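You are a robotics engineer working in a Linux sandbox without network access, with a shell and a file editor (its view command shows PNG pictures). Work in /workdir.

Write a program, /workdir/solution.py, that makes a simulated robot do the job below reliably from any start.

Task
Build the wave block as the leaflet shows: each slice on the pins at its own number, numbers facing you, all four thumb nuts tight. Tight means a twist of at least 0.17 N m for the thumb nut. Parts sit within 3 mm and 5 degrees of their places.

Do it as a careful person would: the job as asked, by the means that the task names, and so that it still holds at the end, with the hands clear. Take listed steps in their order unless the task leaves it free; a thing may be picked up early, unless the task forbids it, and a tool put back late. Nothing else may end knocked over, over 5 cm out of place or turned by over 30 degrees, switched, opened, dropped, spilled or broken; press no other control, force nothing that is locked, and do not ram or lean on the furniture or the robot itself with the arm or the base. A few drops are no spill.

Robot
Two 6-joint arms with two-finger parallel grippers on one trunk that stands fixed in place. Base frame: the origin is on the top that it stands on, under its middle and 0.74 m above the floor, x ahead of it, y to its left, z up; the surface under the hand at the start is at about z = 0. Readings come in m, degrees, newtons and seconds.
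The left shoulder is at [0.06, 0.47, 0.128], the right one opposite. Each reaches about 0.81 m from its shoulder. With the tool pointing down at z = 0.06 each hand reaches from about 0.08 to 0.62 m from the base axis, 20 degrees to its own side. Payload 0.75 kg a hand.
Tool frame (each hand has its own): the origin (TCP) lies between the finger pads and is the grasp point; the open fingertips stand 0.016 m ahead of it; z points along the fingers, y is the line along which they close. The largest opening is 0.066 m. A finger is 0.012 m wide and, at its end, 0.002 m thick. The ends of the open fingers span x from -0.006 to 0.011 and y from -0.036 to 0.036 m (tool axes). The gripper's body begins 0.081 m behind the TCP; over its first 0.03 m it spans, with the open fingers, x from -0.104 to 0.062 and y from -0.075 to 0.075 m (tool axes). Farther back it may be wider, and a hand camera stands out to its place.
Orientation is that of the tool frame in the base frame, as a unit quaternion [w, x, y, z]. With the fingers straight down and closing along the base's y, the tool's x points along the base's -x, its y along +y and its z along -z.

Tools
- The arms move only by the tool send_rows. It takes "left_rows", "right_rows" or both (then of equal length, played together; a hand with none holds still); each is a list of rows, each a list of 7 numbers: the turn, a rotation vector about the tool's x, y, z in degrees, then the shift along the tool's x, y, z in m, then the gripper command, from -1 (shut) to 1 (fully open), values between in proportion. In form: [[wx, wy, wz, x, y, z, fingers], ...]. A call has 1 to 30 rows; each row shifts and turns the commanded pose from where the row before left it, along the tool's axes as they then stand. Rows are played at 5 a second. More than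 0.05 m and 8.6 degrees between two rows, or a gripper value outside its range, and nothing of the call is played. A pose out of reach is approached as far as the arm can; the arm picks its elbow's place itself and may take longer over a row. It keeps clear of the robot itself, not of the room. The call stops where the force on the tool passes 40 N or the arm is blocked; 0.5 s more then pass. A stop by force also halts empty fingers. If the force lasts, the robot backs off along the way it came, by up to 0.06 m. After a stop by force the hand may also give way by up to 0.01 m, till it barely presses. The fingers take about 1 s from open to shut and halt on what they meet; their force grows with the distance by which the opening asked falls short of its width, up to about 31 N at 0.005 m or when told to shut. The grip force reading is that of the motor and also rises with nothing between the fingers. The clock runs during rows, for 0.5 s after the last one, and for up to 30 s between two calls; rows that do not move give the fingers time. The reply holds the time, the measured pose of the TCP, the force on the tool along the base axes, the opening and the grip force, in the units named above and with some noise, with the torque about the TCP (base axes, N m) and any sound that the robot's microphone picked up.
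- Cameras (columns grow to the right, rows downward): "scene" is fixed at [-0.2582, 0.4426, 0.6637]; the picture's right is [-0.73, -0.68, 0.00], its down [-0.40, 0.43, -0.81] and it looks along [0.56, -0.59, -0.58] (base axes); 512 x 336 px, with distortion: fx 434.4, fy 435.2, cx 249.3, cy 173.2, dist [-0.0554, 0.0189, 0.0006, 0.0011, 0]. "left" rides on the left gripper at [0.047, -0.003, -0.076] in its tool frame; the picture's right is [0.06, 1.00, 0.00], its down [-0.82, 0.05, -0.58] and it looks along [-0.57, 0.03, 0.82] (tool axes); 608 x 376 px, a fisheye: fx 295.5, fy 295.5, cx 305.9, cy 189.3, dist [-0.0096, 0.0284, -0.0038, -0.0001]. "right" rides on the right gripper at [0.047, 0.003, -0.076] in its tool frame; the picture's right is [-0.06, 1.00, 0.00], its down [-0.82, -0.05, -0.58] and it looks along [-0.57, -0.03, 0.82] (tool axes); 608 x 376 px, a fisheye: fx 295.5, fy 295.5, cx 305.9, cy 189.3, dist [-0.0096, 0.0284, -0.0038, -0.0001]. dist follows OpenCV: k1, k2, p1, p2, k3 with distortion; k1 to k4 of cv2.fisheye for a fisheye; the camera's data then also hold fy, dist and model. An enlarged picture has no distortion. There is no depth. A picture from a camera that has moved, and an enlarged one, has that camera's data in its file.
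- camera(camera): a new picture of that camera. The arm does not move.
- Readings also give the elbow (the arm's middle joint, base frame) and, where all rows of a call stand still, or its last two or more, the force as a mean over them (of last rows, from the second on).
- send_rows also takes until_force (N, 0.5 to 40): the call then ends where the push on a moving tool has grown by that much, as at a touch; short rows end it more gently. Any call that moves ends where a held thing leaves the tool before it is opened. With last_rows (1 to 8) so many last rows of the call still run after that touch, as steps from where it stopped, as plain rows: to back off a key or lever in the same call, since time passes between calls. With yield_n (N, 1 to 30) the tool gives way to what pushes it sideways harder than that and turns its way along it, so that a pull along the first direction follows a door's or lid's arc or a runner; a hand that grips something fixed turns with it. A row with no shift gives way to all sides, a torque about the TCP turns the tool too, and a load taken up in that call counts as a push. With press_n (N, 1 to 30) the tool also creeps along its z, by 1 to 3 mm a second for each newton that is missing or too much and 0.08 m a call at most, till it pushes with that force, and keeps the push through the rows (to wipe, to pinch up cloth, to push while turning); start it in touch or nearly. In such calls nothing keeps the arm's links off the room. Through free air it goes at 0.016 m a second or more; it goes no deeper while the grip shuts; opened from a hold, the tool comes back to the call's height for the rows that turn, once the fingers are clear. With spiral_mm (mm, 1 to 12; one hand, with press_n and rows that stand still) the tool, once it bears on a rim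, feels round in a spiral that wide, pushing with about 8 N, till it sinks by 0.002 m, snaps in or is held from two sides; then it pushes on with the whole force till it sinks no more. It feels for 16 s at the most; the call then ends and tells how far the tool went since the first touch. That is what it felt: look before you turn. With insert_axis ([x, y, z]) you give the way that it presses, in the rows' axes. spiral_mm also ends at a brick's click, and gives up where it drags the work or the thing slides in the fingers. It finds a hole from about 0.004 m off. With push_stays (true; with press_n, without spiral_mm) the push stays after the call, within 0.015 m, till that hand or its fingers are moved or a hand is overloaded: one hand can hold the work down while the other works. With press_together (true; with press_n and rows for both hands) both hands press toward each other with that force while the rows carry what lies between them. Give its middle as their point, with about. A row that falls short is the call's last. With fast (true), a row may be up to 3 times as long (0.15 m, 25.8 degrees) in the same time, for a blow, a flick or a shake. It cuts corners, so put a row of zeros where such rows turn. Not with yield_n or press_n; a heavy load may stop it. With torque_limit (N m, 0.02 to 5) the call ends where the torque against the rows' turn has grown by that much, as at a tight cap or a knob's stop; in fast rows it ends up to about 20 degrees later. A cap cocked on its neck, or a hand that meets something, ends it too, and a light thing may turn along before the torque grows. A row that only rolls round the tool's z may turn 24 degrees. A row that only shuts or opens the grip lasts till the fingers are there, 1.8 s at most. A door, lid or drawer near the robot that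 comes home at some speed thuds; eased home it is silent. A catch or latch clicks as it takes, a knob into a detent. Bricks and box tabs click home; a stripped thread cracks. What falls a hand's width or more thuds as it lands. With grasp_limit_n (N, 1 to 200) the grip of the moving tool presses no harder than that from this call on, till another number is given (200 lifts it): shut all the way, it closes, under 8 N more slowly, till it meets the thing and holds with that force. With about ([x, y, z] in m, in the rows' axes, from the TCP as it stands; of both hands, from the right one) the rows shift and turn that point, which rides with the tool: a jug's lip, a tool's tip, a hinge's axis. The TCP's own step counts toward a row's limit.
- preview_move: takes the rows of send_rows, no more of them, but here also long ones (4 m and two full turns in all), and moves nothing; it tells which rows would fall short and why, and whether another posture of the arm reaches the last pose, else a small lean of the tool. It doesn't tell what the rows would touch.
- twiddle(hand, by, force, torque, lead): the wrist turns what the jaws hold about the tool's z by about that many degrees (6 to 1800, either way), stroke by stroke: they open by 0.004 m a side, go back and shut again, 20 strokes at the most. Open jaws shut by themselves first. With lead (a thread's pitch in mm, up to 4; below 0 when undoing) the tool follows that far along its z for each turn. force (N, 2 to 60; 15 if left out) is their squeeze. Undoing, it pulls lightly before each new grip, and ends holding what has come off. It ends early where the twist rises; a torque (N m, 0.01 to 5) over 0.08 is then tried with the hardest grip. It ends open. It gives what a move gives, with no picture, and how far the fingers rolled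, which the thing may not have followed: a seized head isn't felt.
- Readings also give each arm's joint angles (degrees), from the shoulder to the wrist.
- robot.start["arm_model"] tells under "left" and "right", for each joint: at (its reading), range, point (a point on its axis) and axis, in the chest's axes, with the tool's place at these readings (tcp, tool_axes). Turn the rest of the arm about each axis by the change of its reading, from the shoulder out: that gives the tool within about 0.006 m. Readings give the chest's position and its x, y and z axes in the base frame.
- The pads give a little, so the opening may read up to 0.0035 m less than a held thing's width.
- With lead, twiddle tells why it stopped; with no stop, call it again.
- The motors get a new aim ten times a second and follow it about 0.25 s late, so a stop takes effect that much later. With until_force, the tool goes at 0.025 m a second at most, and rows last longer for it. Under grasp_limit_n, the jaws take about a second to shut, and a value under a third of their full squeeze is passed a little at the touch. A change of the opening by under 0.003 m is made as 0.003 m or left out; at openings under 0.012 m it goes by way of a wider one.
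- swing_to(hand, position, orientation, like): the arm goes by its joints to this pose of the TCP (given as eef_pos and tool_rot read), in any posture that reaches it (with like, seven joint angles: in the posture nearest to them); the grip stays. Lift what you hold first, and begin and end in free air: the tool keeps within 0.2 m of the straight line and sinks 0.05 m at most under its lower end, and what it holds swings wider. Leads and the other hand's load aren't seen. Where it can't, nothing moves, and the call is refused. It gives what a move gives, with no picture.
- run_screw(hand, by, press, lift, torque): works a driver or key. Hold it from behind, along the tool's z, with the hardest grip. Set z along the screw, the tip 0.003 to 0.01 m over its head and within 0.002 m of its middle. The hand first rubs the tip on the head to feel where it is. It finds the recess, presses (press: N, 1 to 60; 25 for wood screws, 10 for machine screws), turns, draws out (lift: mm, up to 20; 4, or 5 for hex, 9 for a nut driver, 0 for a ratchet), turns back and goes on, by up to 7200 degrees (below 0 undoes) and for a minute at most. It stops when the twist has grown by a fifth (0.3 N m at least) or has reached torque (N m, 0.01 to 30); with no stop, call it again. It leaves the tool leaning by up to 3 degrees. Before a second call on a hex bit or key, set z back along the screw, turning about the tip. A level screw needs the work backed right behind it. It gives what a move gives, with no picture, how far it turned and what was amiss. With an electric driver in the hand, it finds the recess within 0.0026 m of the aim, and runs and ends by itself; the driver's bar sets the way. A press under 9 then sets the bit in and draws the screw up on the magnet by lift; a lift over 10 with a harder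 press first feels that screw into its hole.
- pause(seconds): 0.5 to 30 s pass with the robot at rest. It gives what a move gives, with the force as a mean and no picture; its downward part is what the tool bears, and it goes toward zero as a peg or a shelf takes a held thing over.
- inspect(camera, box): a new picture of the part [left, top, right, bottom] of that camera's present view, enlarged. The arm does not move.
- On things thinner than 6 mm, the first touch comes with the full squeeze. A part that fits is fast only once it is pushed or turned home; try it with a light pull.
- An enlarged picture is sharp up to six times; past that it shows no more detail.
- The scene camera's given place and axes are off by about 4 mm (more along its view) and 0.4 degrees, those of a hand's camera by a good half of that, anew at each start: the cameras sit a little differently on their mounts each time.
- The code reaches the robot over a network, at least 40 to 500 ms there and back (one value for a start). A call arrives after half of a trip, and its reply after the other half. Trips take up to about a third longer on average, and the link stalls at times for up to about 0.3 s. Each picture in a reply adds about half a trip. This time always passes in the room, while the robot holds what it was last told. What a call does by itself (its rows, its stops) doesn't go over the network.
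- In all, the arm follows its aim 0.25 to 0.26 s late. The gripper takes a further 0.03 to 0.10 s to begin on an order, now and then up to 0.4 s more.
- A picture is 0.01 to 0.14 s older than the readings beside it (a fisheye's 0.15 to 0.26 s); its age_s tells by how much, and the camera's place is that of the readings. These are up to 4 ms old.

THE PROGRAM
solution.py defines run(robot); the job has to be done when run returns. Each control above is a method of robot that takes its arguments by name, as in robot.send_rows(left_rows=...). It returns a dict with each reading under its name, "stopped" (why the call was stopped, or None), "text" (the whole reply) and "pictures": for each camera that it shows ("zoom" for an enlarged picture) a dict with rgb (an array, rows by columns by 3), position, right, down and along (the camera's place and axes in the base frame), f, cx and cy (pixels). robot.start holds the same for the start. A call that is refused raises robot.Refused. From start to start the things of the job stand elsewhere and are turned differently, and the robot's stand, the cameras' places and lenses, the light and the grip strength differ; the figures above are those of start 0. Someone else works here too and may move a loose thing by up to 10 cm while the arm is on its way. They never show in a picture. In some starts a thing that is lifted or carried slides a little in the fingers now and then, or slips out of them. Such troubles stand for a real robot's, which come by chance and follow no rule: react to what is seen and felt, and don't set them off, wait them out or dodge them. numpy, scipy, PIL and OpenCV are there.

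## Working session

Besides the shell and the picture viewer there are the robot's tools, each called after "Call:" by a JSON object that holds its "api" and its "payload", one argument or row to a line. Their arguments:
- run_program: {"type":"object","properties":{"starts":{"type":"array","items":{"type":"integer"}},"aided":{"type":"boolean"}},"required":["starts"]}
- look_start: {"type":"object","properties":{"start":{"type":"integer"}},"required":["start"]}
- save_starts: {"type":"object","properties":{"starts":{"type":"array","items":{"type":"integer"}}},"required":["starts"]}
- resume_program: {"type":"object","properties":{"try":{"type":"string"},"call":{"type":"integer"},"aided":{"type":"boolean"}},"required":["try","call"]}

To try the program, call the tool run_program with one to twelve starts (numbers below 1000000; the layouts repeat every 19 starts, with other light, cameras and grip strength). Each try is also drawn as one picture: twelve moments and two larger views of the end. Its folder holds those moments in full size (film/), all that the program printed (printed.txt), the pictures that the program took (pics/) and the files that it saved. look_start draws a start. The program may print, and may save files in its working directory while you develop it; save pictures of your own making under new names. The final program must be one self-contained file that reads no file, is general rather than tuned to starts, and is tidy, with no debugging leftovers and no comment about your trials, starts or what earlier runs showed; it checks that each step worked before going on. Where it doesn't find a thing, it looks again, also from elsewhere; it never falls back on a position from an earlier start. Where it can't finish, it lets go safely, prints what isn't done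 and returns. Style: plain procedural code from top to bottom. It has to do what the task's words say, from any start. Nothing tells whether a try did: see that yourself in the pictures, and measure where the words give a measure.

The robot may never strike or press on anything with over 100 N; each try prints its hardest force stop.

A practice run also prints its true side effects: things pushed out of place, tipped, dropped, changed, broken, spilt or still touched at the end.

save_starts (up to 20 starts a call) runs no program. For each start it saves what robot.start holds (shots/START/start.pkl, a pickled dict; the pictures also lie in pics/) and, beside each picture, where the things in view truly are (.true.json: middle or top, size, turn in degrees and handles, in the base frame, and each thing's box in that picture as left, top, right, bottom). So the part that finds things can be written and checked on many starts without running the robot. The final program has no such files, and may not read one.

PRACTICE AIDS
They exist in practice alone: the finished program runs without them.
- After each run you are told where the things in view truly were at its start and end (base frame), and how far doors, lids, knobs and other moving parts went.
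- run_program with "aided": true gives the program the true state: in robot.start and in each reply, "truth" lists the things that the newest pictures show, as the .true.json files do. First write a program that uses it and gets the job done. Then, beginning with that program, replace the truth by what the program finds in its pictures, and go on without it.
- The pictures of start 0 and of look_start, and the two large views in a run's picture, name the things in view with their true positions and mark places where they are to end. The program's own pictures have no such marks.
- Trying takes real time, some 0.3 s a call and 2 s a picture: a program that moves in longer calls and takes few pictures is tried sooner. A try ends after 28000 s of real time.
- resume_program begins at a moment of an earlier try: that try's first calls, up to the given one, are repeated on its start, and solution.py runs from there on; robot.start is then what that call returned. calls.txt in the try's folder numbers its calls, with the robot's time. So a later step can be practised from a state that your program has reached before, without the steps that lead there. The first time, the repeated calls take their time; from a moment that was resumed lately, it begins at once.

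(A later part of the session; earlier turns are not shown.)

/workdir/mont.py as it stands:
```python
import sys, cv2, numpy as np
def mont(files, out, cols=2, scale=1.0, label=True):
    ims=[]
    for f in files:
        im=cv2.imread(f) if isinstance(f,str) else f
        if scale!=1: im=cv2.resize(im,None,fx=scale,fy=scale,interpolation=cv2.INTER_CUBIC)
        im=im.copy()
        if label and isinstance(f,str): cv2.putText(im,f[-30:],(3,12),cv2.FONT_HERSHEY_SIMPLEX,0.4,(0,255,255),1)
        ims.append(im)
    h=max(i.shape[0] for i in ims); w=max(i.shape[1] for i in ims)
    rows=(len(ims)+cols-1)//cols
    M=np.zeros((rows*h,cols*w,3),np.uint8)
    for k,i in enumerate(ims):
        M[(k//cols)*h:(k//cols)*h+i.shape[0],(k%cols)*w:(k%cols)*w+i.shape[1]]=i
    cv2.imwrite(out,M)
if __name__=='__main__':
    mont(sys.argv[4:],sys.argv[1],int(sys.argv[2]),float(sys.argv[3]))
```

Call:
{"api": "run_program", "payload": {
  "starts": [2,7,10],
  "aided": true
}}

```text
start 2: the program ran to its end; ended at 53 s after 46 calls; force stops 0; side effects: none; picture: runs/003_start2/film.png
truly, at the start (base frame, m): contour slice middle [0.327, -0.443, 0.036], turned -124.0 degrees; contour slice middle [0.262, 0.236, 0.039], turned -89.0 degrees; contour slice middle [0.466, -0.471, 0.039], turned -95.0 degrees; contour slice middle [0.507, 0.151, 0.038], turned -104.0 degrees; contour slice middle [0.446, -0.35, 0.035], turned -87.0 degrees; contour slice middle [0.227, 0.096, 0.031], turned -108.0 degrees; contour slice middle [0.381, 0.259, 0.028], turned -88.0 degrees; contour slice middle [0.429, -0.428, 0.029], turned -99.0 degrees; contour slice middle [0.254, 0.165, 0.033], turned -120.0 degrees; contour slice middle [0.25, -0.368, 0.038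], turned -85.0 degrees; contour slice middle [0.464, 0.104, 0.043], turned -84.0 degrees; contour slice middle [0.35, -0.348, 0.046], turned -104.0 degrees; spacer block middle [0.471, 0.001, 0.008], turned 3.0 degrees; clamp bar middle [0.368, -0.129, 0.008], turned -89.0 degrees; spacer block middle [0.474, -0.258, 0.008], turned 0.0 degrees; clamp bar middle [0.415, -0.133, 0.008], turned -85.0 degrees
truly, at the end (base frame, m): contour slice middle [0.327, -0.443, 0.036], turned -124.0 degrees; contour slice middle [0.262, 0.236, 0.039], turned -89.0 degrees; contour slice middle [0.466, -0.471, 0.039], turned -95.0 degrees; contour slice middle [0.507, 0.151, 0.038], turned -104.0 degrees; contour slice middle [0.446, -0.35, 0.035], turned -87.0 degrees; contour slice middle [0.227, 0.096, 0.031], turned -108.0 degrees; contour slice middle [0.381, 0.259, 0.028], turned -88.0 degrees; contour slice middle [0.429, -0.428, 0.029], turned -99.0 degrees; contour slice middle [0.254, 0.165, 0.033], turned -120.0 degrees; contour slice middle [0.25, -0.368, 0.038], turned -85.0 degrees; contour slice middle [0.464, 0.104, 0.043], turned -84.0 degrees; contour slice middle [0.35, -0.348, 0.046], turned -104.0 degrees; spacer block middle [0.471, 0.001, 0.008], turned 3.0 degrees; clamp bar middle [0.368, -0.129, 0.008], turned -89.0 degrees; spacer block middle [0.474, -0.258, 0.008], turned 0.0 degrees; clamp bar middle [0.415, -0.133, 0.008], turned -85.0 degrees
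/workdir/runs/003_start2 2
right err [ 0.1 -3.3  1. ] [ 0.   -0.11 -0.23] [61.9, 4.4, 0.0, 89.7, -0.1, 85.8, 62.1] [-2.7, -5.5, -1.6]
right err [-0.8  2.  -1. ] [-0.32 -0.55  0.17] [54.4, 12.5, 0.0, 81.5, 15.7, 97.7, 54.8] [-4.4, -4.7, -2.2]
right err [0.6 3.7 5.2] [ 0.6  -0.19  0.13] [51.9, 16.9, 0.0, 87.5, 15.8, 87.9, 49.3] [0.3, 1.5, 3.0]
right err [ 0.4 -5.7 -5.2] [-0.57  0.92  0.  ] [67.2, 24.7, 0.0, 77.0, 0.7, 79.2, 67.0] [-2.8, -9.0, -1.1]
right err [-2.5  4.7 -5.4] [-0.34  0.46 -0.46] [54.0, -5.9, 0.0, 119.1, 0.2, 67.4, 54.2] [4.2, 6.7, 0.8]
right err [-2.3 -3.5  5.4] [ 0.52 -0.65  0.18] [53.5, -4.3, 0.0, 107.1, -0.2, 76.5, 8.3] [-4.0, -5.0, -2.8]
right err [1.4 0.3 0.1] [-0.   -0.16 -0.16] [53.4, -2.7, 0.0, 106.3, -0.1, 76.3, -36.5] [-2.0, -3.3, -1.3]
right err [ 1.5 -1.1 -0.3] [-0.16  0.    0.65] [61.4, 14.1, 0.0, 90.4, -0.1, 75.8, -29.2] [-2.9, -7.4, -2.4]
right err [-1.   5.6 -4.6] [-0.49  0.65 -0.4 ] [44.4, -10.7, 0.0, 122.0, 0.1, 69.7, -45.3] [5.4, 5.6, 1.3]
right err [-3.2 -5.1  3.6] [ 1.12 -0.49  0.  ] [52.0, -7.5, 0.0, 105.3, -12.0, 96.9, -37.8] [-3.1, -5.4, -4.0]
right err [ 1.6 -1.5 -0.7] [-0.72  0.05  0.08] [64.4, 22.0, 0.0, 65.2, -0.2, 93.5, 109.2] [-4.2, -10.2, -3.7]
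right err [2.2 3.2 3.2] [ 0.49 -0.49  0.16] [64.6, 22.1, 0.0, 73.7, -0.2, 83.4, 154.4] [1.9, 2.1, 3.1]
right err [ -2.3   1.7 -10.2] [-1.46  0.97 -0.16] [58.4, 6.8, 0.0, 98.6, 0.1, 76.4, 148.4] [4.2, 7.6, 1.4]
right err [ 0.  -3.4 -5.7] [-0.57  0.11 -0.8 ] [61.9, 4.9, 0.0, 90.4, -0.2, 85.3, 62.7] [1.0, -0.8, -5.3]
right err [5.4 1.7 1. ] [ 2.29 -0.34  0.92] [10.1, -20.9, 0.0, 112.6, 2.2, 87.7, 9.1] [5.1, 0.9, 2.4]
left err [-1.6  5.  -1.4] [ 0.8  -0.23 -0.11] [60.7, 0.9, 0.0, 90.7, -0.5, 88.9, 60.6] [-2.9, 7.1, -2.5]
left err [ 1.6 -3.6  2.2] [ 0.   -0.46  0.11] [69.2, 32.5, 0.0, 47.4, -0.3, 100.0, 69.1] [-3.8, 12.9, -5.7]
left err [-0.1  1.8 -0.8] [0.34 0.   0.11] [70.5, 40.7, 0.0, 46.9, -0.1, 92.8, 70.6] [-4.1, 12.6, -2.5]
left err [ -1.9  -4.3 -19.2] [ 1.58  0.83 -0.03] [67.3, 34.9, 0.0, 55.1, 0.2, 91.9, 22.2] [5.9, -14.0, 3.0]
left err [ 1.7 -0.4  0.3] [-0.16 -0.   -0.  ] [66.8, 32.5, 0.0, 55.4, 0.0, 91.9, -23.2] [4.8, -12.0, 1.6]
left err [ 0.6 -0.3  3. ] [-0.57 -0.08 -0.08] [61.5, 12.5, 0.0, 86.2, 0.1, 80.8, -28.7] [4.2, -9.6, 1.9]
left err [-0.3  1.1  1.7] [ 0.05  0.3  -0.2 ] [57.7, 3.1, 0.0, 88.7, 8.4, 75.8, -33.7] [4.6, -8.2, 2.8]
left err [ 0.4  4.2 13.7] [-1.26 -1.15 -0.11] [69.0, 29.3, 0.0, 50.7, -0.5, 98.5, 68.7] [-4.7, 10.8, -5.8]
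real 55.04138255119324

start 7: the program ran to its end; ended at 57 s after 46 calls; force stops 0; side effects: none; picture: runs/003_start7/film.png
truly, at the start (base frame, m): contour slice middle [0.318, -0.493, 0.036], turned -102.0 degrees; contour slice middle [0.206, 0.164, 0.039], turned -91.0 degrees; contour slice middle [0.423, -0.536, 0.039], turned -76.0 degrees; contour slice middle [0.505, 0.093, 0.038], turned -92.0 degrees; contour slice middle [0.428, -0.379, 0.035], turned 95.0 degrees; contour slice middle [0.319, 0.04, 0.031], turned -120.0 degrees; contour slice middle [0.369, 0.129, 0.028], turned -123.0 degrees; contour slice middle [0.503, -0.474, 0.029], turned 82.0 degrees; contour slice middle [0.212, 0.019, 0.033], turned -93.0 degrees; contour slice middle [0.258, -0.552, 0.038], turned -98.0 degrees; contour slice middle [0.466, 0.027, 0.043], turned -76.0 degrees; contour slice middle [0.324, -0.44, 0.046], turned -97.0 degrees; spacer block middle [0.471, -0.078, 0.008], turned 12.0 degrees; clamp bar middle [0.358, -0.167, 0.008], turned -87.0 degrees; spacer block middle [0.467, -0.194, 0.008], turned 8.0 degrees; clamp bar middle [0.4, -0.159, 0.008], turned -89.0 degrees
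truly, at the end (base frame, m): contour slice middle [0.318, -0.493, 0.036], turned -102.0 degrees; contour slice middle [0.206, 0.164, 0.039], turned -91.0 degrees; contour slice middle [0.423, -0.536, 0.039], turned -76.0 degrees; contour slice middle [0.505, 0.093, 0.038], turned -92.0 degrees; contour slice middle [0.428, -0.379, 0.035], turned 95.0 degrees; contour slice middle [0.319, 0.04, 0.031], turned -120.0 degrees; contour slice middle [0.369, 0.129, 0.028], turned -123.0 degrees; contour slice middle [0.503, -0.474, 0.029], turned 82.0 degrees; contour slice middle [0.212, 0.019, 0.033], turned -93.0 degrees; contour slice middle [0.258, -0.552, 0.038], turned -98.0 degrees; contour slice middle [0.466, 0.027, 0.043], turned -76.0 degrees; contour slice middle [0.324, -0.44, 0.046], turned -97.0 degrees; spacer block middle [0.471, -0.078, 0.008], turned 12.0 degrees; clamp bar middle [0.358, -0.167, 0.008], turned -87.0 degrees; spacer block middle [0.467, -0.194, 0.008], turned 8.0 degrees; clamp bar middle [0.4, -0.159, 0.008], turned -89.0 degrees
/workdir/runs/003_start7 2
right err [-0.8 -2.8 -1.6] [-0.8  0.   0. ] [62.2, 5.0, 0.0, 89.5, -0.4, 86.2, 62.2] [-2.6, -7.2, -2.1]
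right err [0.  1.6 0.9] [ 0.38 -0.55  0.17] [54.1, 12.1, 0.0, 81.6, 16.1, 97.5, 54.3] [-5.6, -6.3, -3.2]
right err [0.9 2.5 4.6] [0.36 0.04 0.05] [51.7, 16.9, 0.0, 87.6, 15.9, 88.0, 49.3] [0.2, 1.7, 3.2]
right err [ 1.  -3.9 -5.9] [-0.69  0.34 -0.11] [67.4, 25.1, 0.0, 76.6, 0.2, 79.2, 67.4] [-3.8, -8.4, -1.5]
right err [ 0.8  4.2 -4.2] [-0.34  0.34 -0.34] [53.5, -5.7, 0.0, 118.6, 0.0, 67.6, 53.7] [4.0, 6.2, 0.7]
right err [-3.8 -3.7  3. ] [ 0.54 -0.4   0.18] [53.6, -4.4, 0.0, 107.7, 0.0, 76.1, 8.4] [-3.5, -5.9, -3.2]
right err [-0.4  0.3  0.2] [ 0.    0.   -0.16] [53.6, -2.9, 0.0, 106.5, -0.1, 76.5, -36.3] [-4.3, -6.4, -2.6]
right err [ 0.9 -1.7  0.5] [ 0.08 -0.08  0.32] [61.4, 13.7, 0.0, 90.8, 0.0, 75.4, -29.0] [-3.4, -7.3, -2.0]
right err [ 3.1  4.7 -4.8] [-0.49  0.65 -0.16] [43.7, -10.3, 0.0, 121.6, 0.1, 69.6, -46.2] [4.8, 5.7, -0.2]
right err [-5.2 -3.6  2.4] [ 0.96 -0.33 -0.02] [52.4, -7.4, 0.0, 105.4, -11.8, 96.9, -37.4] [-3.1, -6.8, -3.8]
right err [ 0.7 -0.3  0.7] [-0.49 -0.29  0.33] [64.7, 21.8, 0.0, 65.2, -0.4, 93.3, 109.3] [-3.9, -9.9, -5.0]
right err [0.3 3.1 3.4] [ 0.49 -0.32  0.16] [64.7, 22.0, 0.0, 74.0, -0.2, 83.4, 154.6] [1.2, 2.5, 3.9]
right err [  0.4   1.3 -11.5] [-1.22  0.73 -0.16] [58.1, 6.8, 0.0, 98.8, 0.0, 75.8, 148.3] [4.9, 8.0, 1.6]
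right err [-0.4 -3.6 -5. ] [-1.03  0.46 -0.92] [61.9, 5.1, 0.0, 90.0, -0.1, 86.0, 62.8] [1.1, -0.7, -4.6]
right err [2.8 0.9 2.4] [ 1.95 -0.34  0.46] [10.4, -21.4, 0.0, 112.8, 1.8, 88.1, 9.8] [4.2, 1.9, 0.0]
left err [0.5 2.7 2. ] [ 0.34 -0.23  0.11] [60.5, 1.2, 0.0, 89.8, -0.3, 89.3, 60.6] [-2.1, 5.4, -2.4]
left err [ 0.4 -0.4 -2.1] [ 0.34 -0.34  0.11] [69.2, 31.6, 0.0, 49.7, -0.4, 98.9, 69.1] [-4.0, 10.1, -5.0]
left err [0.8 0.8 0.5] [ 0.57 -0.11  0.  ] [70.5, 41.2, 0.0, 45.7, -0.3, 93.6, 70.5] [-4.1, 12.5, -2.3]
left err [ -1.5  -5.3 -18. ] [ 0.97  0.84 -0.18] [67.2, 34.7, 0.0, 55.2, 0.4, 91.5, 22.1] [4.7, -11.1, 1.5]
left err [-0.5  0.3  0. ] [-0.08  0.08  0.16] [66.9, 32.3, 0.0, 55.8, 0.1, 92.0, -22.9] [5.2, -13.1, 3.1]
left err [1.5 0.  5.8] [-0.16 -0.   -0.  ] [61.4, 12.6, 0.0, 85.6, 0.1, 81.7, -28.6] [4.4, -7.6, 1.7]
left err [ 1.3  1.4 -1.4] [-0.19 -0.12 -0.31] [57.6, 3.0, 0.0, 89.5, 8.2, 74.7, -33.9] [4.2, -7.2, 2.3]
left err [-0.3  3.5 12.1] [-1.26 -0.69  0.23] [69.0, 29.5, 0.0, 50.5, -0.2, 98.6, 69.2] [-1.7, 6.5, -1.5]
real 57.63027477264404

start 10: the program ran to its end; ended at 59 s after 46 calls; force stops 0; side effects: none; picture: runs/003_start10/film.png
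truly, at the start (base frame, m): contour slice middle [0.226, -0.366, 0.036], turned -106.0 degrees; contour slice middle [0.456, 0.101, 0.039], turned -95.0 degrees; contour slice middle [0.544, -0.464, 0.039], turned -124.0 degrees; contour slice middle [0.313, 0.217, 0.038], turned -66.0 degrees; contour slice middle [0.454, -0.369, 0.035], turned -85.0 degrees; contour slice middle [0.341, 0.077, 0.031], turned 138.0 degrees; contour slice middle [0.477, 0.217, 0.028], turned 144.0 degrees; contour slice middle [0.44, -0.439, 0.029], turned -91.0 degrees; contour slice middle [0.305, 0.157, 0.033], turned -88.0 degrees; contour slice middle [0.357, -0.509, 0.038], turned -73.0 degrees; contour slice middle [0.429, 0.054, 0.043], turned -101.0 degrees; contour slice middle [0.34, -0.389, 0.046], turned -78.0 degrees; spacer block middle [0.485, -0.09, 0.008], turned -3.0 degrees; clamp bar middle [0.351, -0.176, 0.008], turned -94.0 degrees; spacer block middle [0.461, -0.296, 0.008], turned 179.0 degrees; clamp bar middle [0.417, -0.173, 0.008], turned -92.0 degrees
truly, at the end (base frame, m): contour slice middle [0.226, -0.366, 0.036], turned -106.0 degrees; contour slice middle [0.456, 0.101, 0.039], turned -95.0 degrees; contour slice middle [0.544, -0.464, 0.039], turned -124.0 degrees; contour slice middle [0.313, 0.217, 0.038], turned -66.0 degrees; contour slice middle [0.454, -0.369, 0.035], turned -85.0 degrees; contour slice middle [0.341, 0.077, 0.031], turned 138.0 degrees; contour slice middle [0.477, 0.217, 0.028], turned 144.0 degrees; contour slice middle [0.44, -0.439, 0.029], turned -91.0 degrees; contour slice middle [0.305, 0.157, 0.033], turned -88.0 degrees; contour slice middle [0.357, -0.509, 0.038], turned -73.0 degrees; contour slice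 middle [0.429, 0.054, 0.043], turned -101.0 degrees; contour slice middle [0.34, -0.389, 0.046], turned -78.0 degrees; spacer block middle [0.485, -0.09, 0.008], turned -3.0 degrees; clamp bar middle [0.351, -0.176, 0.008], turned -94.0 degrees; spacer block middle [0.461, -0.296, 0.008], turned 179.0 degrees; clamp bar middle [0.417, -0.173, 0.008], turned -92.0 degrees
/workdir/runs/003_start10 2
right err [0.8 0.4 6.4] [ 0.34 -0.46 -0.23] [62.2, 4.7, 0.0, 88.4, -0.2, 86.4, 62.3] [0.5, 1.1, 4.2]
right err [-2.3 -1.7 -5.5] [-0.32 -0.19  0.17] [54.1, 11.9, 0.0, 83.3, 15.9, 96.8, 54.2] [-4.9, -6.8, -3.8]
right err [0.6 2.3 5.5] [ 0.34  0.15 -0.06] [51.7, 16.9, 0.0, 87.6, 15.9, 88.2, 49.3] [0.5, 1.5, 3.4]
right err [ 1.1 -3.8 -6.1] [-0.8   0.57  0.11] [67.3, 25.3, 0.0, 76.3, 0.3, 79.5, 67.1] [-3.4, -10.2, -0.6]
right err [-1.8  4.9 -6.5] [-0.57  0.34  0.11] [54.0, -5.6, 0.0, 119.0, 0.0, 67.3, 53.8] [4.1, 7.6, 1.4]
right err [-2.7 -4.6  5.9] [ 0.88 -0.63 -0.44] [53.3, -4.7, 0.0, 107.5, 0.1, 76.2, 8.7] [-4.3, -4.7, -2.7]
right err [ 1.9  0.1 -0.3] [ 0.16 -0.   -0.16] [53.2, -2.7, 0.0, 106.4, 0.1, 76.2, -36.7] [-4.3, -6.2, -3.1]
right err [ 0.4  0.  -0.2] [ 0.16 -0.    0.32] [61.5, 14.0, 0.0, 90.5, 0.0, 75.4, -28.8] [-3.7, -7.0, -2.8]
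right err [-0.1  4.2 -3.7] [-0.81  0.81  0.16] [44.2, -10.7, 0.0, 121.8, 0.0, 70.1, -45.9] [4.9, 5.5, 1.9]
right err [-1.6 -4.3  4. ] [ 1.12 -0.84 -0.1 ] [52.0, -7.4, 0.0, 105.1, -12.2, 96.7, -37.7] [-3.4, -4.6, -3.8]
right err [ 0.6 -3.5 -2.8] [-0.74  0.31  0.18] [64.3, 21.5, 0.0, 66.4, 0.0, 93.0, 109.0] [-4.3, -9.9, -2.8]
right err [0.6 4.3 3.3] [ 0.73 -0.41 -0.  ] [64.7, 22.1, 0.0, 73.7, -0.1, 83.3, 154.7] [1.8, 3.1, 3.5]
right err [-1.7  2.8 -9.6] [-1.46  0.81 -0.16] [58.5, 6.9, 0.0, 98.3, 0.0, 76.4, 148.7] [3.9, 8.5, 1.2]
right err [ 1.5 -4.3 -3.5] [-0.46  0.11 -0.34] [61.6, 4.8, 0.0, 90.1, -0.1, 85.6, 62.0] [0.1, -0.3, -5.2]
right err [4.3 1.5 2.1] [ 1.83 -0.23  0.34] [10.5, -21.0, 0.0, 112.5, 1.7, 88.0, 10.2] [5.0, 2.8, 1.7]
left err [ 1.1  0.3 -2.2] [ 0.8  -0.46  0.  ] [60.9, 1.9, 0.0, 89.8, -0.8, 88.9, 60.9] [-2.9, 7.1, -4.2]
left err [1.4 1.  1.5] [ 0.34 -0.34  0.34] [69.0, 31.4, 0.0, 49.4, -0.4, 99.4, 69.2] [-4.6, 13.0, -5.6]
left err [-1.  -0.3  0.7] [ 0.11  0.   -0.23] [70.7, 41.0, 0.0, 46.2, 0.0, 93.0, 70.4] [-3.2, 10.4, -2.2]
left err [ -1.5  -3.4 -18.4] [1.22 0.86 0.18] [67.2, 34.4, 0.0, 55.7, 0.3, 91.5, 22.3] [5.6, -13.8, 2.4]
left err [-0.2  1.9 -1.7] [ 0.49  0.32 -0.32] [66.9, 32.6, 0.0, 55.7, 0.1, 92.5, -23.5] [1.7, -4.3, -1.8]
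left err [-0.5 -1.9  6.1] [-0.81 -0.32  0.08] [61.8, 12.3, 0.0, 85.9, 0.0, 81.0, -28.2] [3.8, -8.7, 2.1]
left err [0.3 0.4 0.2] [-0.03 -0.26 -0.13] [57.9, 3.1, 0.0, 89.0, 8.0, 75.1, -33.5] [3.9, -7.6, 2.3]
left err [ 1.9  3.9 11. ] [-1.15 -0.34 -0.11] [68.7, 29.7, 0.0, 50.4, 0.1, 98.7, 68.5] [-5.3, 12.1, -5.1]
real 59.84347891807556
```

```bash
cd /workdir; ls runs runs/*start7; cat runs/*start7/printed.txt
```

```text
runs:
002_start2
003_start10
003_start2
003_start7

runs/003_start7:
calls.txt
film
film.png
log.pkl
pics
printed.txt
solution.py
/workdir/runs/003_start7 2
right err [-0.8 -2.8 -1.6] [-0.8  0.   0. ] [62.2, 5.0, 0.0, 89.5, -0.4, 86.2, 62.2] [-2.6, -7.2, -2.1]
right err [0.  1.6 0.9] [ 0.38 -0.55  0.17] [54.1, 12.1, 0.0, 81.6, 16.1, 97.5, 54.3] [-5.6, -6.3, -3.2]
right err [0.9 2.5 4.6] [0.36 0.04 0.05] [51.7, 16.9, 0.0, 87.6, 15.9, 88.0, 49.3] [0.2, 1.7, 3.2]
right err [ 1.  -3.9 -5.9] [-0.69  0.34 -0.11] [67.4, 25.1, 0.0, 76.6, 0.2, 79.2, 67.4] [-3.8, -8.4, -1.5]
right err [ 0.8  4.2 -4.2] [-0.34  0.34 -0.34] [53.5, -5.7, 0.0, 118.6, 0.0, 67.6, 53.7] [4.0, 6.2, 0.7]
right err [-3.8 -3.7  3. ] [ 0.54 -0.4   0.18] [53.6, -4.4, 0.0, 107.7, 0.0, 76.1, 8.4] [-3.5, -5.9, -3.2]
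right err [-0.4  0.3  0.2] [ 0.    0.   -0.16] [53.6, -2.9, 0.0, 106.5, -0.1, 76.5, -36.3] [-4.3, -6.4, -2.6]
right err [ 0.9 -1.7  0.5] [ 0.08 -0.08  0.32] [61.4, 13.7, 0.0, 90.8, 0.0, 75.4, -29.0] [-3.4, -7.3, -2.0]
right err [ 3.1  4.7 -4.8] [-0.49  0.65 -0.16] [43.7, -10.3, 0.0, 121.6, 0.1, 69.6, -46.2] [4.8, 5.7, -0.2]
right err [-5.2 -3.6  2.4] [ 0.96 -0.33 -0.02] [52.4, -7.4, 0.0, 105.4, -11.8, 96.9, -37.4] [-3.1, -6.8, -3.8]
right err [ 0.7 -0.3  0.7] [-0.49 -0.29  0.33] [64.7, 21.8, 0.0, 65.2, -0.4, 93.3, 109.3] [-3.9, -9.9, -5.0]
right err [0.3 3.1 3.4] [ 0.49 -0.32  0.16] [64.7, 22.0, 0.0, 74.0, -0.2, 83.4, 154.6] [1.2, 2.5, 3.9]
right err [  0.4   1.3 -11.5] [-1.22  0.73 -0.16] [58.1, 6.8, 0.0, 98.8, 0.0, 75.8, 148.3] [4.9, 8.0, 1.6]
right err [-0.4 -3.6 -5. ] [-1.03  0.46 -0.92] [61.9, 5.1, 0.0, 90.0, -0.1, 86.0, 62.8] [1.1, -0.7, -4.6]
right err [2.8 0.9 2.4] [ 1.95 -0.34  0.46] [10.4, -21.4, 0.0, 112.8, 1.8, 88.1, 9.8] [4.2, 1.9, 0.0]
left err [0.5 2.7 2. ] [ 0.34 -0.23  0.11] [60.5, 1.2, 0.0, 89.8, -0.3, 89.3, 60.6] [-2.1, 5.4, -2.4]
left err [ 0.4 -0.4 -2.1] [ 0.34 -0.34  0.11] [69.2, 31.6, 0.0, 49.7, -0.4, 98.9, 69.1] [-4.0, 10.1, -5.0]
left err [0.8 0.8 0.5] [ 0.57 -0.11  0.  ] [70.5, 41.2, 0.0, 45.7, -0.3, 93.6, 70.5] [-4.1, 12.5, -2.3]
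left err [ -1.5  -5.3 -18. ] [ 0.97  0.84 -0.18] [67.2, 34.7, 0.0, 55.2, 0.4, 91.5, 22.1] [4.7, -11.1, 1.5]
left err [-0.5  0.3  0. ] [-0.08  0.08  0.16] [66.9, 32.3, 0.0, 55.8, 0.1, 92.0, -22.9] [5.2, -13.1, 3.1]
left err [1.5 0.  5.8] [-0.16 -0.   -0.  ] [61.4, 12.6, 0.0, 85.6, 0.1, 81.7, -28.6] [4.4, -7.6, 1.7]
left err [ 1.3  1.4 -1.4] [-0.19 -0.12 -0.31] [57.6, 3.0, 0.0, 89.5, 8.2, 74.7, -33.9] [4.2, -7.2, 2.3]
left err [-0.3  3.5 12.1] [-1.26 -0.69  0.23] [69.0, 29.5, 0.0, 50.5, -0.2, 98.6, 69.2] [-1.7, 6.5, -1.5]
real 57.63027477264404
```

```bash
cd /workdir; ls runs/003_start7/pics/*.png | tr '\n' ' ' | sed 's#runs/003_start7/pics/##g'; python3 mont.py v/a.png 3 1.05 runs/003_start7/pics/0{02,04,06,08,10,12,14,16,18,20,22,26}_right.png
```

```text
000_left.png 000_right.png 000_scene.png 002_right.png 004_right.png 007_right.png 009_right.png 011_right.png 014_right.png 016_right.png 018_right.png 021_right.png 023_right.png 026_right.png 028_right.png 030_right.png 033_right.png 035_right.png 038_left.png 040_left.png 042_left.png 045_left.png 047_left.png 049_left.png 052_left.png 054_left.png [ WARN:0@0.031] global loadsave.cpp:275 findDecoder imread_('runs/003_start7/pics/006_right.png'): can't open/read file: check file path/integrity
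Traceback (most recent call last):
  File "/workdir/mont.py", line 17, in <module>
    mont(sys.argv[4:],sys.argv[1],int(sys.argv[2]),float(sys.argv[3]))
    ~~~~^^^^^^^^^^^^^^^^^^^^^^^^^^^^^^^^^^^^^^^^^^^^^^^^^^^^^^^^^^^^^^
  File "/workdir/mont.py", line 6, in mont
    if scale!=1: im=cv2.resize(im,None,fx=scale,fy=scale,interpolation=cv2.INTER_CUBIC)
                    ~~~~~~~~~~^^^^^^^^^^^^^^^^^^^^^^^^^^^^^^^^^^^^^^^^^^^^^^^^^^^^^^^^^
cv2.error: OpenCV(4.12.0) /io/opencv/modules/imgproc/src/resize.cpp:4208: error: (-215:Assertion failed) !ssize.empty() in function 'resize'
```

View /workdir/v/a.png

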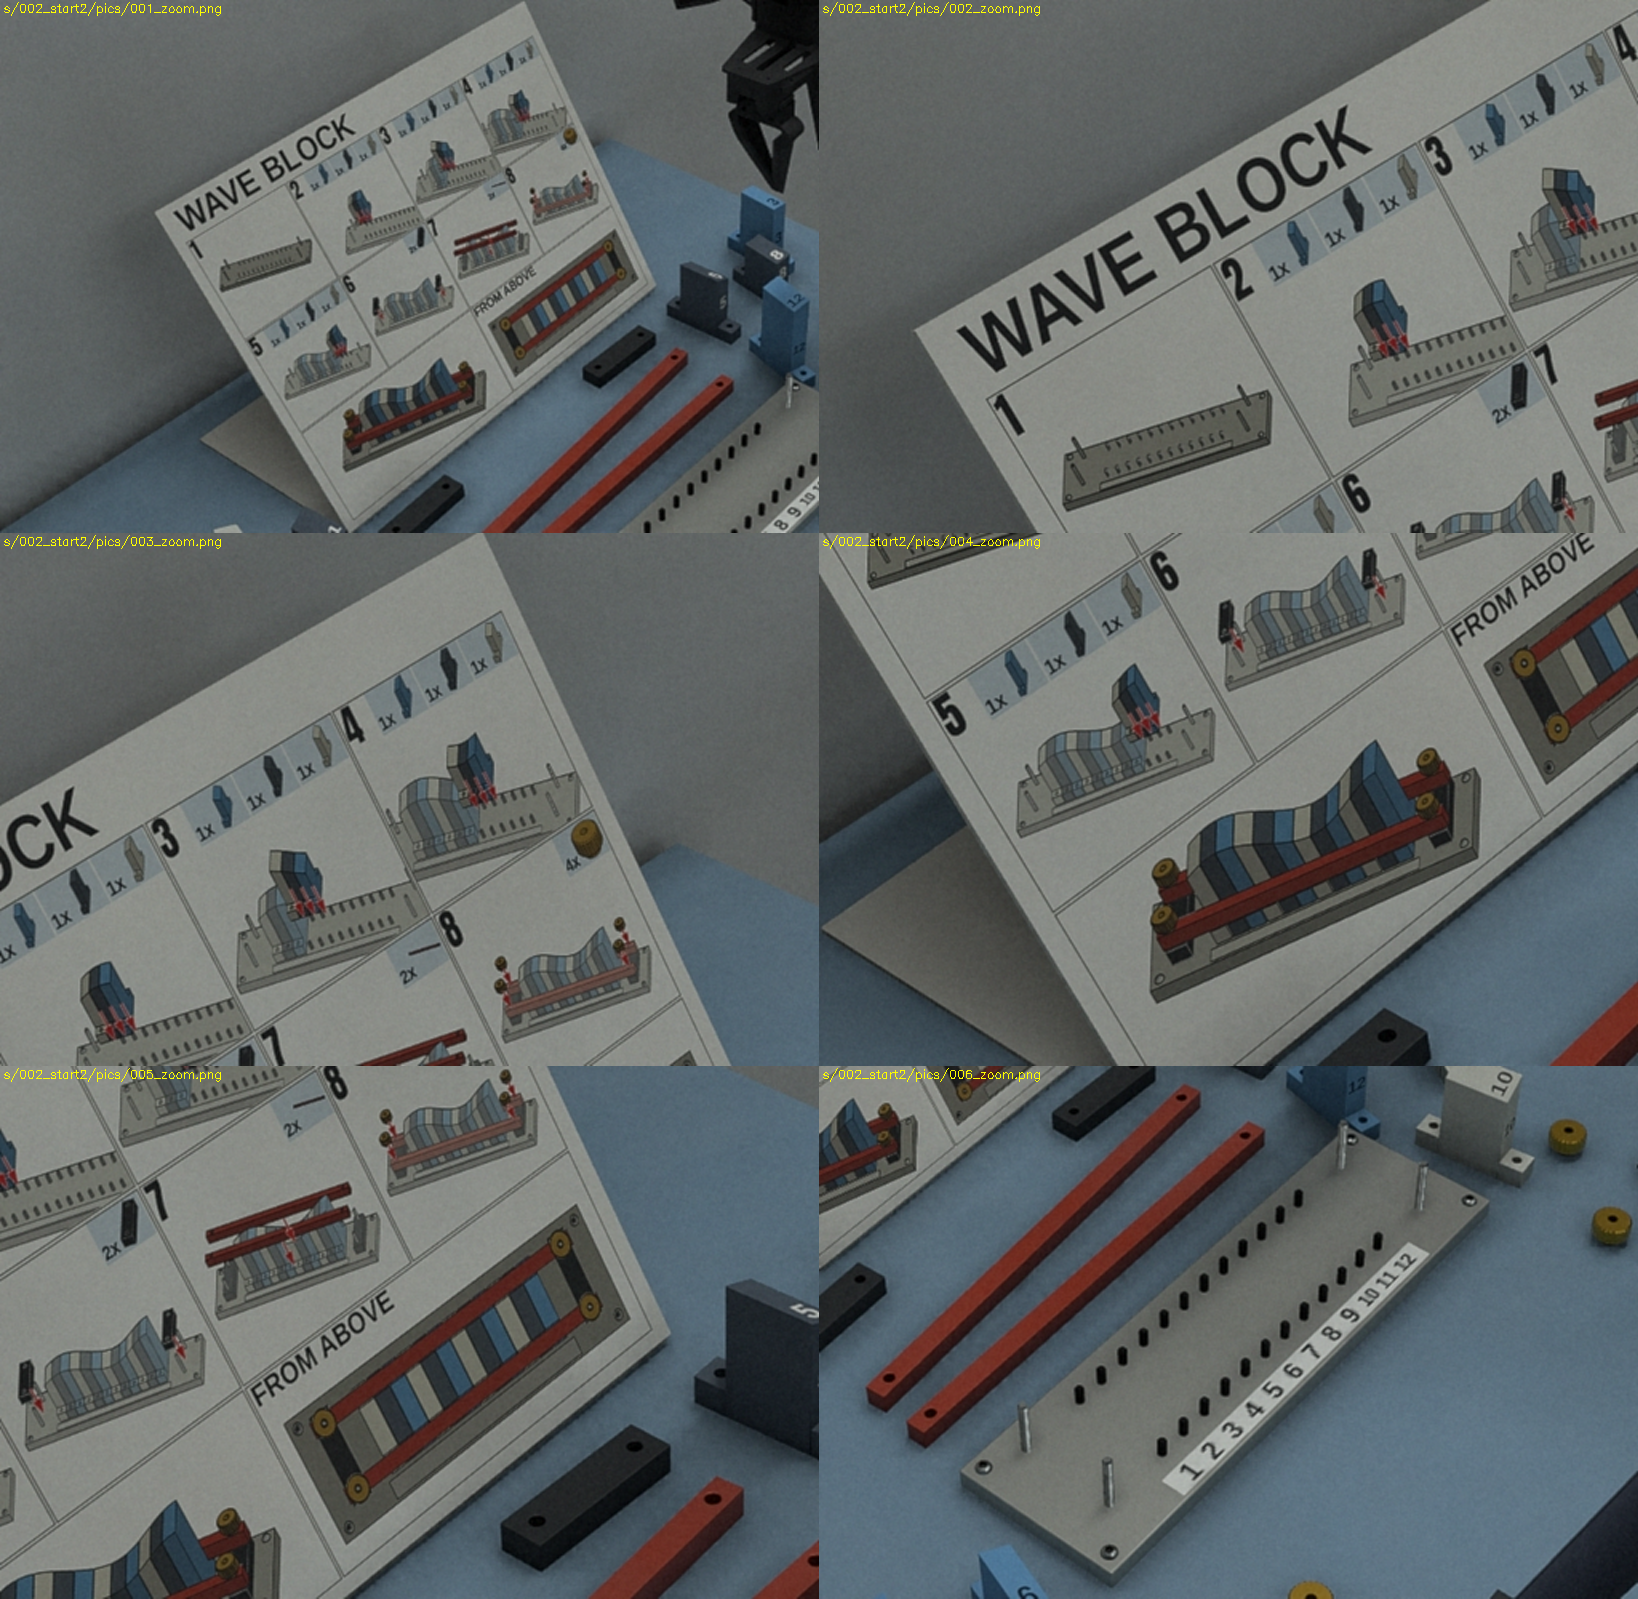

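```bash
cd /workdir; python3 mont.py v/a.png 3 1.0 $(ls runs/003_start7/pics/*_right.png | sed -n '2,13p')
```

```text
(no output)
```

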